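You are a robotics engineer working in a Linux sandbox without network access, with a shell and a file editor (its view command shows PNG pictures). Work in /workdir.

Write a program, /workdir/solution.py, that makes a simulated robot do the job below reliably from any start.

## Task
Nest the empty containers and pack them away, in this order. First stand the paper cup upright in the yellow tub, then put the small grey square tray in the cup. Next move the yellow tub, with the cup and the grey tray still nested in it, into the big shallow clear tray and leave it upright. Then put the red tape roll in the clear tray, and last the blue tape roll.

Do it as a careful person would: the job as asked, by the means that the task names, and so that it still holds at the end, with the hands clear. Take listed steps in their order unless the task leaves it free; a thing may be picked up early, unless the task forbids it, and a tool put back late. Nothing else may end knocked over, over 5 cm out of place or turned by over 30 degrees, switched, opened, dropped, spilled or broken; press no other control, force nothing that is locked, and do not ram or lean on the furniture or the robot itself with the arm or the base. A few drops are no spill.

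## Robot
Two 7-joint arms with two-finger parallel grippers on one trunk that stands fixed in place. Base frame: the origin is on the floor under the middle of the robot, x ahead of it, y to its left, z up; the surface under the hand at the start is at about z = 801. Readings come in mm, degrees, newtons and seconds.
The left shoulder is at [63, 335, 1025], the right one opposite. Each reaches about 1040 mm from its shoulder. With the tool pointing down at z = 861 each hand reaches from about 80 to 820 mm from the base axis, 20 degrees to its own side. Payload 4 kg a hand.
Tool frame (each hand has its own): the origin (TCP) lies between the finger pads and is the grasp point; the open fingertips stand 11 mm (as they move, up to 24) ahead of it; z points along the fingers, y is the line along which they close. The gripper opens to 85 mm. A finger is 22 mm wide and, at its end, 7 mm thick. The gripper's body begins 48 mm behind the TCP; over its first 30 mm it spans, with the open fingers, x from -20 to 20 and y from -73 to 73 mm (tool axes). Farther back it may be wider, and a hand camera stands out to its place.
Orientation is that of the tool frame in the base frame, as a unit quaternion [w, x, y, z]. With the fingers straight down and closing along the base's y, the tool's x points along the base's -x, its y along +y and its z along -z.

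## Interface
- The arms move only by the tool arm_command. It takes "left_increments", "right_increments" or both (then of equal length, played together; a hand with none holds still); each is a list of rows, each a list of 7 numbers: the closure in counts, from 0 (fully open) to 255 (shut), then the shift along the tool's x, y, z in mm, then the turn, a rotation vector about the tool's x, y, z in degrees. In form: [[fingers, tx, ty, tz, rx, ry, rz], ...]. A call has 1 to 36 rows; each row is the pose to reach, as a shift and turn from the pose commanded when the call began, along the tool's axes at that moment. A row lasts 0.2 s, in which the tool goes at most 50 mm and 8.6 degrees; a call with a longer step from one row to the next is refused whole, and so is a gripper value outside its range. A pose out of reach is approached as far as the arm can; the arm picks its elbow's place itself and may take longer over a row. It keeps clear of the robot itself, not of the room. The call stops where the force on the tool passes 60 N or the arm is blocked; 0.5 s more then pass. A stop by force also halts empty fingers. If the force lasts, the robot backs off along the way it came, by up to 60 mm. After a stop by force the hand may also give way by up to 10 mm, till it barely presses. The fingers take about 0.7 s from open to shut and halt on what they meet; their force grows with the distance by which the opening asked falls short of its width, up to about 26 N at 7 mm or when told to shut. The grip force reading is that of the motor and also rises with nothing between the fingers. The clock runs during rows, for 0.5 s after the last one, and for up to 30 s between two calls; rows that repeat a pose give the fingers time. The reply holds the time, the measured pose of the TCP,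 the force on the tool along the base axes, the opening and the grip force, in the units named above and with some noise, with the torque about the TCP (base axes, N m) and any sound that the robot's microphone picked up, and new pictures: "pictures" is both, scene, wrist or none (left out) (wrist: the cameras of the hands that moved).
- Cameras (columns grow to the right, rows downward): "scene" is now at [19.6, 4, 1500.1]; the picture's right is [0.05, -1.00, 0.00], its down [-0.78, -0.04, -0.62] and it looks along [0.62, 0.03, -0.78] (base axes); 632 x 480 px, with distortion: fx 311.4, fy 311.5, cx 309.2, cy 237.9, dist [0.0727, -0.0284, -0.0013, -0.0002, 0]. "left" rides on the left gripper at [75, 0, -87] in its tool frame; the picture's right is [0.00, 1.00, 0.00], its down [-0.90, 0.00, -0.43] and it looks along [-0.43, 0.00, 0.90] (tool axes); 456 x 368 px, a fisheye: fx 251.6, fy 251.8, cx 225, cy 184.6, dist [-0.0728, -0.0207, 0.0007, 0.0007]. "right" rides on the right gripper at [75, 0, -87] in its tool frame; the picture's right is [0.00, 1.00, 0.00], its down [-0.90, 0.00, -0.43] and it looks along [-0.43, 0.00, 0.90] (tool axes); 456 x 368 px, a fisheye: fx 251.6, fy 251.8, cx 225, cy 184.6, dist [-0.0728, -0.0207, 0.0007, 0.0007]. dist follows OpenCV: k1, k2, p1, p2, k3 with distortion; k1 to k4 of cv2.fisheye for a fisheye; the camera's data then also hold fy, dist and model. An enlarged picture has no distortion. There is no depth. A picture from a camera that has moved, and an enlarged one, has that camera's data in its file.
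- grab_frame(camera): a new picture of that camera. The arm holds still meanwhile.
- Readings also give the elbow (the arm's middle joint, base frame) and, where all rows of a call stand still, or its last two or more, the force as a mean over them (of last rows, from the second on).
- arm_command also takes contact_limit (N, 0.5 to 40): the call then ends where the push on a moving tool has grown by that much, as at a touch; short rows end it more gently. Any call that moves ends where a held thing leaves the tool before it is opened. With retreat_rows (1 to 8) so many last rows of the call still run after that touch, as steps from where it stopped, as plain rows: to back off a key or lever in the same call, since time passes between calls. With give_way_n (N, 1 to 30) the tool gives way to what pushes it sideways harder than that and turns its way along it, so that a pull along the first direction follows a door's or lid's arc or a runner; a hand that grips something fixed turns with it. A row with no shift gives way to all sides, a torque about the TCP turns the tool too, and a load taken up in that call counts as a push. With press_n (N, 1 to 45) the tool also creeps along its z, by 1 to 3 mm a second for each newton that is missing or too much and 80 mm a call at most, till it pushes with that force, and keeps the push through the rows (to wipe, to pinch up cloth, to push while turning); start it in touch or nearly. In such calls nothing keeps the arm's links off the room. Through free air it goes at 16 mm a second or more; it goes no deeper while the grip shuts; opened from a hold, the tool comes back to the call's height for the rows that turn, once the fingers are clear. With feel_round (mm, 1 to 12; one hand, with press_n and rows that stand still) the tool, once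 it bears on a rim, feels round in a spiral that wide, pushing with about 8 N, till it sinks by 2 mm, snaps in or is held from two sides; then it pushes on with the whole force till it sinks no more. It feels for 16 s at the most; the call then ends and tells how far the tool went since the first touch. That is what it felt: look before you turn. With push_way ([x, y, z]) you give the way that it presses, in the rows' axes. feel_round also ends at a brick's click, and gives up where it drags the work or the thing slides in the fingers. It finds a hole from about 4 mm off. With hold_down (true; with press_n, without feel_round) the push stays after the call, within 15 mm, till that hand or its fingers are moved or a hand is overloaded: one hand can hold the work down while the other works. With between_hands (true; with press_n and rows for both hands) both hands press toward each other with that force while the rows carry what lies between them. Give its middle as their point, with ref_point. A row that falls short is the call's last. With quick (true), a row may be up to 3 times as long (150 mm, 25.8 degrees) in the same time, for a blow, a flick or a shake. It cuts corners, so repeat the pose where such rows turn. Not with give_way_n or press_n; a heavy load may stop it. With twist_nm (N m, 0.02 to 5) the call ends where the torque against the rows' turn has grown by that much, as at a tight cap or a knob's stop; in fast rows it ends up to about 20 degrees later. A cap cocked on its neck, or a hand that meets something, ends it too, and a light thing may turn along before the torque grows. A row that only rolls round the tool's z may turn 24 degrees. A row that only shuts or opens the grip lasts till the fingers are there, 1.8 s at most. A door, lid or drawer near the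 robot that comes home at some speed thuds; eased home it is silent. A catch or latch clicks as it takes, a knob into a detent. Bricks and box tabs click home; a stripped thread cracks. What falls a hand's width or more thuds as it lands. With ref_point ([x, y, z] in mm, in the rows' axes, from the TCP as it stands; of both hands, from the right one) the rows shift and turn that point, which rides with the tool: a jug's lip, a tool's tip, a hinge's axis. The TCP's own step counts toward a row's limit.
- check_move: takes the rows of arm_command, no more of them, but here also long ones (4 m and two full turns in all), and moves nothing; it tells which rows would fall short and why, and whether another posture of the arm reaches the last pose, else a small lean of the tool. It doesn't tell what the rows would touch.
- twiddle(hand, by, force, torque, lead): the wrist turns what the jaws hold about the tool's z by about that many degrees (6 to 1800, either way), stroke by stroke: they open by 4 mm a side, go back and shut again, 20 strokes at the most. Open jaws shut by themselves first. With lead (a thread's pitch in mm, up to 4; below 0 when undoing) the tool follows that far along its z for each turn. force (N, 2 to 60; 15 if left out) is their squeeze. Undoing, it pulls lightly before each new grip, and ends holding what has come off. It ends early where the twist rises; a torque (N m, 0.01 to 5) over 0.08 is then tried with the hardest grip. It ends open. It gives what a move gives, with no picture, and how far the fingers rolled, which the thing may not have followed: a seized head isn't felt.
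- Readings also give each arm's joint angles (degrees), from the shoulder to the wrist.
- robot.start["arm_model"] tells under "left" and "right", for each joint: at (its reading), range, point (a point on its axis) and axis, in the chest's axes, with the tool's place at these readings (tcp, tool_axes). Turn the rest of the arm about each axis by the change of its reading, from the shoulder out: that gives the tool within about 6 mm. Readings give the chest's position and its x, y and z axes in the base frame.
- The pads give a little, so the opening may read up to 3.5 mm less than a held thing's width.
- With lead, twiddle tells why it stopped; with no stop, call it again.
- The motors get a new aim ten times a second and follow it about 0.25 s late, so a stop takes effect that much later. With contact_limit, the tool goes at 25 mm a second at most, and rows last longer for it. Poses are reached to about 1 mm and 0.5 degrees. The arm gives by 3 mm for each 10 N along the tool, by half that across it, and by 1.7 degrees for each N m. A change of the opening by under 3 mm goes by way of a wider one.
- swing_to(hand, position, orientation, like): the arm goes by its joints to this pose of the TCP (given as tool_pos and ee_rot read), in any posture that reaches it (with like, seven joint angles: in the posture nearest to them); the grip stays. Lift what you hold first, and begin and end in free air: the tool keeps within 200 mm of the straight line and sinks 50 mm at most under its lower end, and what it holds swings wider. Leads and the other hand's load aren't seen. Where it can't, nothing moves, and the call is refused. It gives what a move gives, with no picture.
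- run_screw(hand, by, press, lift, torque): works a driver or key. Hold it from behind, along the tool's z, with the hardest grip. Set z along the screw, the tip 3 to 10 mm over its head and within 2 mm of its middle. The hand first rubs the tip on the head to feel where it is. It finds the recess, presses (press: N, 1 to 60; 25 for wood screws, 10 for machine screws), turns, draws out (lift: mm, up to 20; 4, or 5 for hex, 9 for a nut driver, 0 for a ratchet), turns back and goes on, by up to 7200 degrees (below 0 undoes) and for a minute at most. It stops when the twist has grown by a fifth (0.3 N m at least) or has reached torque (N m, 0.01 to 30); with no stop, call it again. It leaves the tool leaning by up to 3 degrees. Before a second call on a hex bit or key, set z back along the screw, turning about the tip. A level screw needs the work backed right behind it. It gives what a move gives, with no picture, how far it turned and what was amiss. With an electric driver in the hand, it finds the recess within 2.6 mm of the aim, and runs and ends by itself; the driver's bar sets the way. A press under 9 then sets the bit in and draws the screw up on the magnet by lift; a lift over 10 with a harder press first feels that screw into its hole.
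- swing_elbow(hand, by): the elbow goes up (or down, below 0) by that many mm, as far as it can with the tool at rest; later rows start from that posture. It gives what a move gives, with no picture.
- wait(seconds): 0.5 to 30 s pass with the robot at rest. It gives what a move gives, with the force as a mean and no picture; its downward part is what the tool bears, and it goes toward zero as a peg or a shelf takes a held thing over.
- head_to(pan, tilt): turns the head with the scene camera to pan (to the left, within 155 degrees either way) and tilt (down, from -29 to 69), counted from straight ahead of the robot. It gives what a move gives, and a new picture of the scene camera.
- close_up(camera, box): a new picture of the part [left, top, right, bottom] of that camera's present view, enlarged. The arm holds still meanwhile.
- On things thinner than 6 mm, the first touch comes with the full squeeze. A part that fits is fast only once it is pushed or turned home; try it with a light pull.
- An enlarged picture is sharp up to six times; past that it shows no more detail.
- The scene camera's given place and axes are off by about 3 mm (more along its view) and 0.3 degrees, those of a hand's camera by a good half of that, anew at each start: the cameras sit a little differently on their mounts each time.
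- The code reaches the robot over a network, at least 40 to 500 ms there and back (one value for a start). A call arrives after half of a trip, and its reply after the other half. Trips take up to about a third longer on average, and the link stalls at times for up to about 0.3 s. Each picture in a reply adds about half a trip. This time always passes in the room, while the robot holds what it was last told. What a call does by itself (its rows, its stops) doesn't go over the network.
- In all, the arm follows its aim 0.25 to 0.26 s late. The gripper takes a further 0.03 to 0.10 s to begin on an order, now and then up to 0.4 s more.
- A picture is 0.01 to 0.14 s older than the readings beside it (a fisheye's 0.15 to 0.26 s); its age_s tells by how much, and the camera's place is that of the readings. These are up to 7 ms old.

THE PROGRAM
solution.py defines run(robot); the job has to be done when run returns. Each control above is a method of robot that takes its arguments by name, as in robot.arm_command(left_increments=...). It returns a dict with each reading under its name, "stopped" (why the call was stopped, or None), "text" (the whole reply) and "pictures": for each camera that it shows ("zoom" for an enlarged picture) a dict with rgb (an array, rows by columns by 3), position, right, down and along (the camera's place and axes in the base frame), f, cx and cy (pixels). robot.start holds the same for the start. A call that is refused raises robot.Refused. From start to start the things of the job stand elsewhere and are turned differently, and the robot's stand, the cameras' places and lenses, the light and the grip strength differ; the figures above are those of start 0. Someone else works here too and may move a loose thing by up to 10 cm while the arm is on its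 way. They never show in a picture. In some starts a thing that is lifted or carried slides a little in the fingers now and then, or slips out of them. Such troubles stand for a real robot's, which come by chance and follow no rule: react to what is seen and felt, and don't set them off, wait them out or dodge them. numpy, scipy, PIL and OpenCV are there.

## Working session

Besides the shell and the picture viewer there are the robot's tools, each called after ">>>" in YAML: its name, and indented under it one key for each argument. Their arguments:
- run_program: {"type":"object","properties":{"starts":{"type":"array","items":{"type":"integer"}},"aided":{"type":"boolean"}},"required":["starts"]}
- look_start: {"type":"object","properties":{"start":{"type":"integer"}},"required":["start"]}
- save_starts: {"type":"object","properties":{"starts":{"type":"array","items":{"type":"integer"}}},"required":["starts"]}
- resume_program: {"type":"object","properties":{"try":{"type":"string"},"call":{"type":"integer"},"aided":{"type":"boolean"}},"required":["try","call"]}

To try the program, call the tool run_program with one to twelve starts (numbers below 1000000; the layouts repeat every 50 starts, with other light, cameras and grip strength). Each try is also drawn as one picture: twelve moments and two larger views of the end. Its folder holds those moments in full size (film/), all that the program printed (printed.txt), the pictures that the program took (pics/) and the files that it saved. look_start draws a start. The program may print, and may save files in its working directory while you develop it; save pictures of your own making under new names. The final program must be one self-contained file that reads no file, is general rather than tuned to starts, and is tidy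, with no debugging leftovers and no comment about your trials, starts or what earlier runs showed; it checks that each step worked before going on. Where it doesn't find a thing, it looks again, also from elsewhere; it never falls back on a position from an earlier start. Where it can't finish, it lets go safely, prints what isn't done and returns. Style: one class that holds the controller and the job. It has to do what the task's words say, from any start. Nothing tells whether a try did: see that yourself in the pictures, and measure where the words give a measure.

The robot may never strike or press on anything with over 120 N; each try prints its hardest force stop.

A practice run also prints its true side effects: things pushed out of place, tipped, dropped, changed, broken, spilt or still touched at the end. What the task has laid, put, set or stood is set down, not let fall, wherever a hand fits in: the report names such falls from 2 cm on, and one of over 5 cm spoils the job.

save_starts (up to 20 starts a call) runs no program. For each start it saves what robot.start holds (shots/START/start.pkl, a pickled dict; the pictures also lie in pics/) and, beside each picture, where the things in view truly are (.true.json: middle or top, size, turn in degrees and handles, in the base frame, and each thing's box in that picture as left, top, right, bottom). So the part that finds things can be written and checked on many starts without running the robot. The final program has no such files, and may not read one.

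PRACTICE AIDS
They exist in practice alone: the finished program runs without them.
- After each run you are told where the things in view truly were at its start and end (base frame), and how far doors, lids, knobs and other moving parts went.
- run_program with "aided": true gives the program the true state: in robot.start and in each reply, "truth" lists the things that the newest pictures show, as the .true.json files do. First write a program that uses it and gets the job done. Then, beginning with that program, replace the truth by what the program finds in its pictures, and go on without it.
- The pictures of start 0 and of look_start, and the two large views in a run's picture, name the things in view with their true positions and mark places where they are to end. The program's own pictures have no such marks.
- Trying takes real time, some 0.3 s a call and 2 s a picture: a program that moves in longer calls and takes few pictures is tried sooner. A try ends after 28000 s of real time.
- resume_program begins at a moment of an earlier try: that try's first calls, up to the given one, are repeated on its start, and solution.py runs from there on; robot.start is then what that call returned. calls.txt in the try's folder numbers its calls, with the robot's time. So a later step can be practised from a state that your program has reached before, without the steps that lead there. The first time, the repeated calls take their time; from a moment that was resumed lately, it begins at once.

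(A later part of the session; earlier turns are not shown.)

```bash
cd /workdir && ls -la . src tmp runs && cat src/a_head.py && cat src/b_vision.py
```

```text
.:
total 44
drwxr-xr-x  8 agent agent 4096 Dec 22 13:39 .
drwxr-xr-x 22 root  root  4096 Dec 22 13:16 ..
-rw-r--r--  1 agent agent 1852 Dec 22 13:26 lib.py
-rw-r--r--  1 agent agent  760 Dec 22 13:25 mont.py
drwxr-xr-x  2 agent agent 4096 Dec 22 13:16 pics
drwxr-xr-x  6 agent agent 4096 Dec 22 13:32 runs
drwxr-xr-x 22 agent agent 4096 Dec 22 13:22 shots
-rw-r--r--  1 agent agent 3199 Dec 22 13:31 solution.py
drwxr-xr-x  2 agent agent 4096 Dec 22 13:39 src
drwxr-xr-x  3 agent agent 4096 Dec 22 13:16 start0
drwxr-xr-x  2 agent agent 4096 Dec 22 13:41 tmp

runs:
total 24
drwxr-xr-x 6 agent agent 4096 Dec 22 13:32 .
drwxr-xr-x 8 agent agent 4096 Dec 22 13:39 ..
drwxr-xr-x 3 agent agent 4096 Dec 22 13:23 002_start0
drwxr-xr-x 4 agent agent 4096 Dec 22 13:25 003_start0
drwxr-xr-x 4 agent agent 4096 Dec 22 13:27 004_start0
drwxr-xr-x 4 agent agent 4096 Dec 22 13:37 005_start0

src:
total 24
drwxr-xr-x 2 agent agent 4096 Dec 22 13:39 .
drwxr-xr-x 8 agent agent 4096 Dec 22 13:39 ..
-rw-r--r-- 1 agent agent 3810 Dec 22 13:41 a_head.py
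-rw-r--r-- 1 agent agent 9371 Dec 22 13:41 b_vision.py

tmp:
total 14960
drwxr-xr-x 2 agent agent    4096 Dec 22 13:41 .
drwxr-xr-x 8 agent agent    4096 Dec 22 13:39 ..
-rw-r--r-- 1 agent agent 2964416 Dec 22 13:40 a.png
-rw-r--r-- 1 agent agent 2259001 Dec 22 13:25 b.png
-rw-r--r-- 1 agent agent    1149 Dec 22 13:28 g.py
-rw-r--r-- 1 agent agent    1334 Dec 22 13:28 ik.py
-rw-r--r-- 1 agent agent 2459870 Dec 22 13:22 m0.png
-rw-r--r-- 1 agent agent 2548786 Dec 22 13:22 m12.png
-rw-r--r-- 1 agent agent 2508220 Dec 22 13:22 m18.png
-rw-r--r-- 1 agent agent 2523045 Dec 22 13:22 m6.png
-rw-r--r-- 1 agent agent    2250 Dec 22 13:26 meas.py
-rw-r--r-- 1 agent agent    1796 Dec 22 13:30 opt.py
-rw-r--r-- 1 agent agent     583 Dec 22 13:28 rect.py
-rw-r--r-- 1 agent agent    1308 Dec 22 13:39 v1.py
-rw-r--r-- 1 agent agent    1608 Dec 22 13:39 v2.py
-rw-r--r-- 1 agent agent    1115 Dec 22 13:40 v3.py
-rw-r--r-- 1 agent agent    2196 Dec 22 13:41 v4.py
"""Nest the cup and the grey tray in the tub, then pack the tub and two tape rolls in the clear tray.

Lengths are in mm and angles in degrees. A pose is a 4 x 4 matrix in the base frame; a thing's
origin is the middle of its underside, with x along its longer side.
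"""
from collections import namedtuple

import cv2
import numpy as np
from numpy.linalg import inv, norm
from scipy.ndimage import gaussian_filter1d
from scipy.spatial.transform import Rotation

# Every thing is a tube with rounded corners: half length, half width, corner radius, height,
# wall thickness, how much narrower it is at the foot, and the height of its floor.
Shape = namedtuple("Shape", "a b corner height wall taper floor")
SHAPES = {
    "tray": Shape(185, 130, 27, 62, 8, 7, 4),
    "tub": Shape(65, 50, 10, 55, 3, 0.5, 4),
    "cup": Shape(44.7, 44.7, 44.7, 112, 4, 14.7, 8),
    "red": Shape(44, 44, 44, 48, 14, 0, 0),
    "blue": Shape(56, 56, 56, 25, 18, 0, 0),
    "grey": Shape(25, 23, 2, 16, 5.5, 0.5, 3),
}
TABLE = 801.0

# Edges of an open finger's pad in tool axes: start, end and the way to the darker side.
PAD_EDGES = np.array([
    [(11, 43.9, -20), (11, 43.9, 4), (0, -1, 0)],
    [(11, 49.5, -20), (11, 49.5, -4), (0, 1, 0)],
    [(-11, 42.6, -20), (-11, 42.6, 4), (1, 0, 0)],
    [(-7, 42.6, 11), (7, 42.6, 11), (0, 0, -1)],
])


class Packer:
    """The controller and the job."""

    # ------------------------------------------------------------------ geometry

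    @staticmethod
    def frame(x=0.0, y=0.0, z=0.0, yaw=0.0, pitch=0.0, roll=0.0):
        """A pose, or an array of poses if the arguments are arrays."""
        x, y, z, yaw, pitch, roll = np.broadcast_arrays(x, y, z, yaw, pitch, roll)
        angles = np.stack([yaw, pitch, roll], -1).reshape(-1, 3)
        pose = np.zeros(x.shape + (4, 4))
        turn = Rotation.from_euler("ZYX", angles, degrees=True).as_matrix()
        pose[..., :3, :3] = turn.reshape(x.shape + (3, 3))
        pose[..., :, 3] = np.stack([x, y, z, np.ones(x.shape)], -1)
        return pose

    @staticmethod
    def apply(pose, points):
        """Points given in a pose's axes (or in those of many poses), in the base frame."""
        return points @ np.swapaxes(pose[..., :3, :3], -1, -2) + pose[..., None, :3, 3]

    @staticmethod
    def unit(vectors):
        return vectors / (norm(vectors, axis=-1, keepdims=True) + 1e-9)

    @staticmethod
    def rings(shape, count=48):
        """Points round a shape's rim and round its foot."""
        angle = (np.arange(count) + 0.5) * 2 * np.pi / count
        out = np.stack([np.cos(angle), np.sin(angle)], 1)
        core = np.sign(out) * (shape.a - shape.corner, shape.b - shape.corner)
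        rim = np.c_[core + shape.corner * out, np.full(count, shape.height)]
        foot = np.c_[core + (shape.corner - shape.taper) * out, np.zeros(count)]
        return np.vstack([rim, foot])

    @staticmethod
    def beyond_side(shape, local):
        """How far points in a shape's own axes lie outside its side (negative inside)."""
        u = np.abs(local[..., 0]) - (shape.a - shape.corner)
        v = np.abs(local[..., 1]) - (shape.b - shape.corner)
        core = np.hypot(np.maximum(u, 0), np.maximum(v, 0)) + np.minimum(np.maximum(u, v), 0)
        return core - shape.corner + shape.taper * np.clip(1 - local[..., 2] / shape.height, 0, 1)

    def distance(self, shape, pose, points):
        """Signed distance of points from a shape's wall."""
        local = (points - pose[:3, 3]) @ pose[:3, :3]
        across = np.abs(self.beyond_side(shape, local) + shape.wall / 2) - shape.wall / 2
        above = np.abs(local[..., 2] - shape.height / 2) - shape.height / 2
        outside = np.hypot(np.maximum(across, 0), np.maximum(above, 0))
        return outside + np.minimum(np.maximum(across, above), 0)

    # ------------------------------------------------------------------ vision

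    @staticmethod
    def project(picture, points):
        """Pixel coordinates of base frame points; far off the picture for those out of view."""
        axes = np.array([picture["right"], picture["down"], picture["along"]])
        x, y, z = np.moveaxis((points - picture["position"]) @ axes.T, -1, 0)
        k = picture.get("dist", np.zeros(5))
        radius = np.hypot(x, y) + 1e-9
        angle = np.arctan2(radius, z)
        if picture.get("model") == "fisheye":
            gain = angle * np.polyval([*k[::-1], 1], angle ** 2) / radius
            x, y = x * gain, y * gain
        else:
            x, y = x / np.maximum(z, 1), y / np.maximum(z, 1)
            r2 = x * x + y * y
            gain = np.polyval([k[4], k[1], k[0], 1], r2)
            x, y = (x * gain + 2 * k[2] * x * y + k[3] * (r2 + 2 * x * x),
                    y * gain + 2 * k[3] * x * y + k[2] * (r2 + 2 * y * y))
        pixels = np.stack([picture["cx"] + picture["f"] * x,
                           picture["cy"] + picture.get("fy", picture["f"]) * y], -1)
        return np.where(angle[..., None] < np.radians(60), pixels, -1e4)

    def colours(self, picture, points):
        """The colours that a picture shows at a 2D array of points, and which of them are in view."""
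        pixels = self.project(picture, points).astype(np.float32)
        image = picture["rgb"].astype(np.float32)
        in_view = ((pixels > 1) & (pixels < np.array(image.shape[1::-1]) - 2)).all(-1)
        return cv2.remap(image, pixels, None, cv2.INTER_LINEAR, borderMode=cv2.BORDER_REPLICATE), in_view

    @staticmethod
    def likeness(name, rgb):
        """A measure of colour that is higher on the named thing than round it, and the scale for it."""
        red, green, blue = np.moveaxis(rgb, -1, 0)
        level = np.maximum(np.maximum(red, green), blue) + 20
        if name == "tub":
            return np.maximum(np.minimum(red, 2.5 * green - red) - blue - 0.15 * level, 0), level
        if name == "red":
            return np.maximum(red - green - np.abs(green - blue) - 0.05 * level, 0), level
        if name == "blue":
            return np.maximum(blue - red - 0.12 * level, 0), level
        return blue, blue + 20

    def outline(self, name, pose, eye, count):
        """Points along a thing's silhouette as seen from eye, and the outward direction at each."""
        if name == "pads":
            start, end, darker = np.concatenate([PAD_EDGES, PAD_EDGES * (1, -1, 1)]).transpose(1, 0, 2)
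            points = self.apply(pose, np.linspace(start, end, count // len(start)))
            outward = self.unit(np.cross((end - start) @ pose[:3, :3].T, points - eye))
            outward *= np.sign((outward * (darker @ pose[:3, :3].T)).sum(-1, keepdims=True))
            return points.reshape(-1, 3), outward.reshape(-1, 3)
        corners = self.apply(pose, self.rings(SHAPES[name]))
        rays = self.unit(corners - eye)
        ahead = self.unit(rays.mean(0))
        side = self.unit(np.cross(ahead, rays[0]))
        flat = rays @ np.array([side, np.cross(ahead, side)]).T / np.maximum(rays @ ahead, 0.02)[:, None]
        hull = cv2.convexHull(flat.astype(np.float32), returnPoints=False)[:, 0]
        hull = np.append(hull, hull[0])
        length = np.append(0, np.cumsum(norm(np.diff(rays[hull], axis=0), axis=1)))
        at = np.interp((np.arange(count) + 0.5) / count, length / length[-1], np.arange(len(hull)))
        edge = at.astype(int)
        along = corners[hull[edge + 1]] - corners[hull[edge]]
        points = corners[hull[edge]] + (at - edge)[:, None] * along
        return points, self.unit(np.cross(along, points - eye))

    def top_view(self, picture, low, high, step):
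        """The picture laid out on the table's plane (rows along x, columns along y), and its valid part."""
        x, y = np.mgrid[low[0]:high[0]:step, low[1]:high[1]:step]
        rgb, in_view = self.colours(picture, np.stack([x, y, np.full(x.shape, TABLE)], -1))
        return rgb, cv2.erode(in_view.astype(np.uint8), np.ones((5, 5))) > 0

    def search(self, name, picture, low, high, rests):
        """The likeliest poses of a thing: the resting poses given, shifted over a part of the table."""
        step = 4.0 if name == "tray" else 2.5
        eye = picture["position"]
        origin = np.array(low) - 250.0
        rgb, valid = self.top_view(picture, origin, np.array(high) + 350.0, step)
        image, level = (cv2.GaussianBlur(part, (0, 0), 1.0) for part in self.likeness(name, rgb))
        slope_x, slope_y = np.gradient(-image) / level
        strength = np.minimum(np.hypot(slope_x, slope_y) / 0.06, 1) * valid
        way = np.arctan2(slope_y, slope_x)
        edges = np.array([cv2.dilate(strength * np.maximum(np.cos(way - k * np.pi / 12), 0) ** 6, None)
                          for k in range(24)])
        shifts = np.arange(-120, 120, 2 * step)
        found = []
        for middle in np.mgrid[low[0]:high[0]:240, low[1]:high[1]:240].reshape(2, -1).T + 120:
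            for rest in self.frame(*middle) @ rests:
                points, outward = self.outline(name, rest, eye, 40)
                scale = ((eye[2] - TABLE) / np.maximum(eye[2] - points[:, 2], 20))[:, None, None]
                cells = (eye[:2] + scale * (points[:, None, :2] + shifts[:, None] - eye[:2]) - origin) / step
                cells = np.clip(np.rint(cells).astype(int), 0, np.array(image.shape) - 1)
                bins = np.rint(np.arctan2(outward[:, 1], outward[:, 0]) * 12 / np.pi).astype(int) % 24
                rows = (bins[:, None] * image.shape[0] + cells[..., 0]) * image.shape[1]
                score = edges.take(rows[:, :, None] + cells[:, None, :, 1]).mean(0)
                score *= np.outer(middle[0] + shifts < high[0], middle[1] + shifts < high[1])
                i, j = np.unravel_index(score.argmax(), score.shape)
                found.append((score[i, j], self.frame(shifts[i], shifts[j]) @ rest))
        return [pose for _, pose in sorted(found, key=lambda entry: -entry[0])[:6]]

    def edge_offsets(self, name, picture, points, outward, span):
        """For each outline point: how far out the nearest fitting edge lies, its weight, and if it is in view."""
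        pixel = np.median(norm(points - picture["position"], axis=1)) / picture["f"]
        blur = max(pixel, span / 10, 0.5)
        offsets = np.arange(-span - 3 * blur, span + 3 * blur, blur / 2)
        rgb, in_view = self.colours(picture, points[:, None] + offsets[:, None] * outward[:, None])
        value, level = self.likeness(name, rgb)
        fall = -6 * gaussian_filter1d(value, 2, axis=1, order=1, mode="nearest")
        before, here, after = fall[:, :-2], fall[:, 1:-1], fall[:, 2:]
        contrast = here / level[:, 1:-1]
        merit = np.tanh(contrast / 0.25) * np.exp(-(offsets[1:-1] / span) ** 2) * (here > before) * (here >= after)
        pick = np.arange(len(points)), merit.argmax(1)
        before, here, after = before[pick], here[pick], after[pick]
        part = np.clip((after - before) / np.maximum(4 * here - 2 * before - 2 * after, 1e-6), -1, 1)
        in_view = in_view.all(1)
        weight = np.clip(contrast[pick] / 0.08 - 0.5, 0, 1) * in_view * (merit[pick] > 0)
        return offsets[1:-1][pick[1]] + part * blur / 2, weight, in_view

    def fit(self, name, pose, pictures, leeway, pivot=None, span=10.0):
        """Move a pose until the thing's outline lies on the pictures' edges.

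        leeway holds how far it may shift along and turn about the axes of pivot. Returns the pose,
        the share of the visible outline that lies on an edge, and the share that is visible.
        """
        pivot = self.frame(*pose[:3, 3]) if pivot is None else pivot
        leeway = np.r_[leeway[:3], np.radians(leeway[3:])]
        start, moved = inv(pivot) @ pose, np.zeros(6)
        pixel = min(norm(pose[:3, 3] - picture["position"]) / picture["f"] for picture in pictures)
        slack = pixel + {"tray": 3.0, "pads": 0.5}.get(name, 1.3)
        for reach in np.geomspace(span, 2 * slack, 5):
            samples = []
            for picture in pictures:
                points, outward = self.outline(name, pose, picture["position"], 90)
                offset, weight, seen = self.edge_offsets(name, picture, points, outward, reach)
                seen &= ~self.hidden(name, picture["position"], points)
                effect = np.c_[outward @ pivot[:3, :3], np.cross(points - pivot[:3, 3], outward) @ pivot[:3, :3]]
                samples.append((effect * leeway, offset, weight * seen, seen))
            effect, offset, weight, seen = map(np.concatenate, zip(*samples))
            change = np.zeros(6)
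            for tolerance in np.geomspace(reach, reach / 2.5, 5):
                trust = weight * np.exp(-((offset - effect @ change) / tolerance) ** 2) / (4 * slack ** 2)
                change = np.linalg.solve(effect.T * trust @ effect + np.eye(6), effect.T * trust @ offset - moved)
            moved += change
            motion = self.frame(*(moved * leeway)[:3])
            motion[:3, :3] = Rotation.from_rotvec((moved * leeway)[3:]).as_matrix()
            pose = pivot @ motion @ start
        agree = weight * np.exp(-((offset - effect @ change) / slack) ** 4)
        return pose, agree.sum() / max(seen.sum(), 1), seen.mean()
```

```bash
cd /workdir && cat solution.py && cat lib.py && cat tmp/v1.py && cat tmp/v4.py && cat tmp/ik.py && cat mont.py
```

```text
import numpy as np, cv2, pickle, time, os
from scipy.spatial.transform import Rotation as Rot
np.set_printoptions(precision=1,suppress=True,linewidth=200)
def F(x=0,y=0,z=0,yaw=0,pitch=0,roll=0):
    T=np.eye(4); T[:3,:3]=Rot.from_euler('ZYX',[yaw,pitch,roll],degrees=True).as_matrix(); T[:3,3]=x,y,z; return T
def pose(r,h):
    q=r[h+'_ee_rot']; T=F(*r[h+'_tool_pos']); T[:3,:3]=Rot.from_quat([q[1],q[2],q[3],q[0]]).as_matrix(); return T
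def pinch(x,y,h,lean,d,slope=0):
    l=np.radians(lean)
    return F(x,y,h,roll=slope)@F((d+11*np.sin(l))*np.tan(l)/2,0,-d,pitch=-lean,roll=180)@F(z=-24)
def run(robot):
    s=robot.start; cmd={h:pose(s,h) for h in('left','right')}; W={'left':85,'right':85}; st={}
    def mv(h,T,w=None,tag='',step=45,**k):
        if w is not None: W[h]=w
        D=np.linalg.inv(cmd[h])@T; t=D[:3,3]; v=np.degrees(Rot.from_matrix(D[:3,:3]).as_rotvec()); g=255-3*W[h]
        n=int(max(np.linalg.norm(t)/step,np.linalg.norm(v)/8))+1
        r=robot.arm_command(**{h+'_increments':[[g]+list(t*i/n)+list(v*i/n) for i in range(1,n+1)]},**k)
        M=pose(r,h); cmd[h]=M if r['stopped'] else T
        print(tag,h,M[:3,3],'err',M[:3,3]-T[:3,3],np.degrees(Rot.from_matrix(T[:3,:3].T@M[:3,:3]).magnitude()).round(1),'el',r[h+'_elbow'],'w',r[h+'_gripper_width'],r[h+'_grasp_force'],'F',r[h+'_ft_force'],r['stopped'],r['time_s'],{k:v for k,v in r.items() if k not in s and 'joints allow' not in k})
        if 'pictures' in k:
            for t in r['truth']:
                if 'centre' in t and (t['name'] not in st or st[t['name']]!=t): print('      ',t); st[t['name']]=t
        return r
    def elbow(h):
        r=robot.swing_elbow(hand=h,by=100); print('elbow',r[h+'_elbow'],r['stopped'],r['time_s'],pose(r,h)[:3,3]-cmd[h][:3,3],{k:v for k,v in r.items() if k not in s})
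    def transfer(h,A,B,G,wo,wr,H,lim=3):
        mv(h,F(z=130)@A@G,wo,'above'); elbow(h); mv(h,F(z=50)@A@G,tag='hover',pictures='both')
        mv(h,A@G,tag='down',contact_limit=4); mv(h,A@G,0,'close',pictures='wrist'); mv(h,F(z=H)@A@G,tag='lift',step=25,pictures='both')
        B2=B.copy(); B2[2,3]=A[2,3]+H
        mv(h,B2@G,tag='carry',step=30,pictures='both'); mv(h,F(z=40)@B@G,step=20); mv(h,F(z=-8)@B@G,tag='set',contact_limit=lim,step=3,pictures='both')
        mv(h,cmd[h],wr,'open',pictures='wrist'); mv(h,F(z=110)@cmd[h],tag='up',step=20,pictures='both')
    park={'left':F(350,450,1180,roll=180),'right':F(240,-300,1200,roll=180)}
    mv('left',park['left']@F(yaw=90)); mv('left',park['left']); mv('right',park['right']@F(yaw=-90)); mv('right',park['right'],pictures='both')
    transfer('right',F(391,-54,801,40),F(460,106,805,45),pinch(0,-42,112,0,22,7),40,20,75)
    mv('right',park['right'])
    transfer('left',F(532,377,801,-46),F(460,106,917-49,-30,roll=-15)@F(z=-8),pinch(0,-20.3,16,0,10),25,10,150,2)
    tray=F(946,-34,805,113)
    transfer('left',F(460,106,801,-61),tray@F(112,42,0,-90),pinch(-38,-48.5,55,35,17),20,18,85)
    transfer('left',F(820,390,801,5),tray@F(0,62,0,-150),pinch(0,-35,48,45,14),45,35,85)
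    mv('left',park['left'])
    transfer('right',F(472,-302,801,10),tray@F(-110,40,0,-103),pinch(0,46,25,30,13),45,35,85)
    mv('right',park['right'],pictures='both')
import numpy as np, cv2, json, pickle
from scipy.spatial.transform import Rotation as Rot
from scipy.ndimage import map_coordinates
from scipy.optimize import least_squares
def load(path):
    p=json.load(open(path[:-4]+'.json'))
    for k in ('position','right','down','along','dist'):
        if k in p: p[k]=np.array(p[k],float)
    p['rgb']=cv2.imread(path)[...,::-1].copy(); return p
def project(p,P):
    c=(np.asarray(P,float)-p['position'])@np.array([p['right'],p['down'],p['along']]).T
    m=p.get('model'); k=p.get('dist')
    if m=='fisheye':
        r=np.hypot(c[...,0],c[...,1])+1e-9; t=np.arctan2(r,c[...,2]); t2=t*t
        g=t*(1+t2*(k[0]+t2*(k[1]+t2*(k[2]+t2*k[3]))))/r; x,y=c[...,0]*g,c[...,1]*g
    else:
        x,y=c[...,0]/c[...,2],c[...,1]/c[...,2]
        if k is not None:
            r2=x*x+y*y; g=1+r2*(k[0]+r2*(k[1]+r2*k[4]))
            x,y=x*g+2*k[2]*x*y+k[3]*(r2+2*x*x), y*g+k[2]*(r2+2*y*y)+2*k[3]*x*y
    return np.stack([p['cx']+p['f']*x,p['cy']+p.get('fy',p['f'])*y],-1)
def ray(p,uv):
    uv=np.asarray(uv,float).reshape(-1,1,2); K=np.array([[p['f'],0,p['cx']],[0,p.get('fy',p['f']),p['cy']],[0,0,1]])
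    if p.get('model')=='fisheye': xy=cv2.fisheye.undistortPoints(uv,K,p['dist'])
    else: xy=cv2.undistortPoints(uv,K,p.get('dist',np.zeros(5)))
    xy=xy.reshape(-1,2); return xy[:,:1]*p['right']+xy[:,1:]*p['down']+p['along']
def onplane(p,uv,z):
    d=ray(p,uv); return p['position']+d*((z-p['position'][2])/d[:,2:])
def ring(a,b,r,z,n=64):
    t=np.linspace(0,2*np.pi,n,endpoint=False)+np.pi/n; c,s=np.cos(t),np.sin(t)
    return np.stack([np.sign(c)*(a-r)+r*c,np.sign(s)*(b-r)+r*s,np.full(n,z)],1)
def Rz(a): return Rot.from_euler('z',a,degrees=True).as_matrix()
def draw(im,p,P,col=(0,255,0),s=1):
    uv=(project(p,P)+0.5)*s-0.5; cv2.polylines(im,[np.round(uv*16).astype(np.int32)],True,col,1,cv2.LINE_AA,4)
import sys,time,json,pickle; sys.path.insert(0,'/workdir')
exec(open('src/a_head.py').read()+open('src/b_vision.py').read())
np.set_printoptions(precision=1,suppress=True,linewidth=200)
N={'clear top tray':'tray','yellow parts tub':'tub','paper cup':'cup','tape roll':'red','masking tape':'blue','bracket tray':'grey'}
P=Packer(); P.hidden=lambda n,e,p: np.zeros(len(p),bool)
def tp(t):
    n=N[t['name']]; return P.frame(*t['centre'][:2],t['foot_top_z'][0],t['yaw']+(90 if n=='grey' else 0))
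def yaw(T): return np.degrees(np.arctan2(T[1,0],T[0,0]))
if __name__=='__main__':
  for i in range(20):
    s=pickle.load(open(f'shots/{i}/start.pkl','rb')); p=s['pictures']['scene']; out=''; t0=time.time()
    for t in json.load(open(f'shots/{i}/pics/000_scene.true.json'))['things']:
        if t['name'] not in N: continue
        n=N[t['name']]; T=tp(t); sh=SHAPES[n]
        yaws=[0] if sh.a==sh.b else np.arange(0,180,{'tray':4,'tub':10,'grey':15}[n])
        c=P.search(n,p,(250,-450),(1150,500),P.frame(z=TABLE,yaw=yaws))
        r=sorted([P.fit(n,x,[p],(30,30,0,0,0,20)) for x in c],key=lambda r:-r[1]); b=r[0]
        e=b[0][:2,3]-T[:2,3]
        out+=f" | {n} {e[0]:.0f},{e[1]:.0f}"+(f",{(yaw(b[0])-yaw(T)+90)%180-90:.0f}" if len(yaws)>1 else '')+f" q{b[1]:.2f}"
    print(i,out,round(time.time()-t0,1))
exec(open('tmp/v1.py').read().split("if __name__")[0])
from lib import load
np.set_printoptions(precision=2)
def tool(s,h):
    q=s[h+'_ee_rot']; T=P.frame(*s[h+'_tool_pos']); T[:3,:3]=Rotation.from_quat(q[1:]+q[:1]).as_matrix(); return T
D=[];RES=[];E0=[];E1=[];mount={}
for i in range(20):
    s=pickle.load(open(f'shots/{i}/start.pkl','rb')); out=''
    for h in('left','right'):
      p=s['pictures'][h]; T=tool(s,h)
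      b=P.fit('pads',T,[p],(5,5,5,0,0,0),span=6); m=(inv(b[0])@np.r_[p['position'],1])[:3]; D.append(m); mount[i,h]=m
      pts,o=P.outline('pads',b[0],p['position'],88); off,w,_=P.edge_offsets('pads',p,pts,o,2); RES.append(np.median(off.reshape(11,8),0))
      p2=dict(p,position=P.apply(T,m[None])[0])
      for t in json.load(open(f'shots/{i}/pics/000_scene.true.json'))['things']:
        if N.get(t['name']) not in('cup','tub'): continue
        n=N[t['name']]; Tt=tp(t)
        E0.append(P.fit(n,Tt,[p],(30,30,0,0,0,20))[0][:2,3]-Tt[:2,3]); E1.append(P.fit(n,Tt,[p2],(30,30,0,0,0,20))[0][:2,3]-Tt[:2,3])
      out+=f" {h} {m} q{b[1]:.2f} {E0[-1]} {E1[-1]}"
    print(i,out)
print(np.mean(D,0),np.std(D,0),np.median(RES,0),np.std(RES,0)); print(np.mean(E0,0),np.std(E0,0),np.mean(E1,0),np.std(E1,0))
d='runs/005_start0/pics/'
for f,n,T,tp_ in [('008_right','cup',(391,-54,801,0),(420.3,-86.2,964.9)),('016_right','cup',(460,106,805,0),(488.9,76.8,1029.3)),('012_right','tub',(460,106,801,-61),(490,76.9,988)),('021_left','grey',(532,377,801,134),(515.7,362.3,880)),('025_left','cup',(460,106,805,0),(452.2,93.9,985.7)),('032_left','tub',(460,106,801,-61),(395.9,120.6,909)),('032_left','cup',(462,102,805,0),(395.9,120.6,909)),('036_left','tray',(946,-34,801,113),(825,-5,942.8)),('040_left','tray',(946,-34,801,113),(823.8,-4.7,954.1)),('044_left','red',(820,390,801,0),(818.3,355.7,880))]:
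    p=load(d+f+'.png'); T=P.frame(*T); y=p['right']; z=0.9025*p['along']-0.4306*p['down']; R=np.array([np.cross(y,z),y,z]).T
    p['position']=np.array(tp_)+R@mount[0,f[4:]]
    b=P.fit(n,T,[p],(30,30,0,0,0,20)); c=P.fit(n,T,[p],(30,30,10,0,0,20))
    print(f,n,b[0][:3,3]-T[:3,3],round(yaw(b[0])-yaw(T),1),round(b[1],2),round(b[2],2),'free z',c[0][:3,3]-T[:3,3],round(c[1],2))
import sys,re; sys.path.insert(0,'/workdir')
from lib import *
np.set_printoptions(precision=1,suppress=True,linewidth=200)
M=pickle.load(open('shots/0/start.pkl','rb'))['arm_model']
def fk(h,q):
    m=M[h]; R=np.eye(3); t=np.array([0,0,1024.9]); pts=[];axs=[]
    for i in range(7):
        p=np.array(m['point'][i]); a=np.array(m['axis'][i]); pts.append(R@p+t); axs.append(R@a)
        Ri=Rot.from_rotvec(a*np.radians(q[i]-m['at'][i])).as_matrix(); t=t+R@(p-Ri@p); R=R@Ri
    return R@m['tcp']+t, R@np.array(m['tool_axes']).T, np.array(pts), np.array(axs)
def sim(h,q0,q1,W=np.ones(7)):
    p0,R0,_,_=fk(h,q0); p1,R1,_,_=fk(h,q1); q=np.array(q0,float); w=Rot.from_matrix(R0.T@R1).as_rotvec()
    for s in list(np.linspace(0,1,40))+[1,1]:
        p,R,pts,ax=fk(h,q); e=np.r_[(p0+s*(p1-p0)-p)/1000,Rot.from_matrix(R0@Rot.from_rotvec(w*s).as_matrix()@R.T).as_rotvec()]
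        J=np.vstack([np.cross(ax,(p-pts)/1000).T,ax.T])*W
        q+=np.degrees(W*(J.T@np.linalg.solve(J@J.T+1e-5*np.eye(6),e)))
    return q,fk(h,q)[2][3]
last={h:M[h]['at'] for h in M}
for l in open('runs/004_start0/printed.txt'):
    m=re.match(r'(left|right).* q (\[.*?\]) el (\[.*?\])',l)
    if m:
        h=m[1]; q=eval(m[2]); s,e=sim(h,last[h],q)
        if np.abs(np.array(q)-last[h]).max()>3: print(h,np.array(q),'pred',s,'elbow',m[3],e)
        last[h]=q
import sys, cv2, numpy as np
def mont(ims, cols=3, w=632, h=480, labels=None):
    out=[]
    for i,im in enumerate(ims):
        s=min(w/im.shape[1],h/im.shape[0]); im=cv2.resize(im,None,fx=s,fy=s,interpolation=cv2.INTER_AREA if s<1 else cv2.INTER_CUBIC)[:h,:w]
        c=np.zeros((h,w,3),np.uint8); c[:im.shape[0],:im.shape[1]]=im
        if labels: cv2.putText(c,labels[i],(4,16),0,0.5,(0,255,0),1)
        out.append(c)
    while len(out)%cols: out.append(np.zeros((h,w,3),np.uint8))
    return np.vstack([np.hstack(out[i:i+cols]) for i in range(0,len(out),cols)])
if __name__=='__main__':
    o,cols,w,h=sys.argv[1],*map(int,sys.argv[2:5]); fs=sys.argv[5:]
    cv2.imwrite(o,mont([cv2.imread(f) for f in fs],cols,w,h,[f.split('/')[-1][:-4] for f in fs]))
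```

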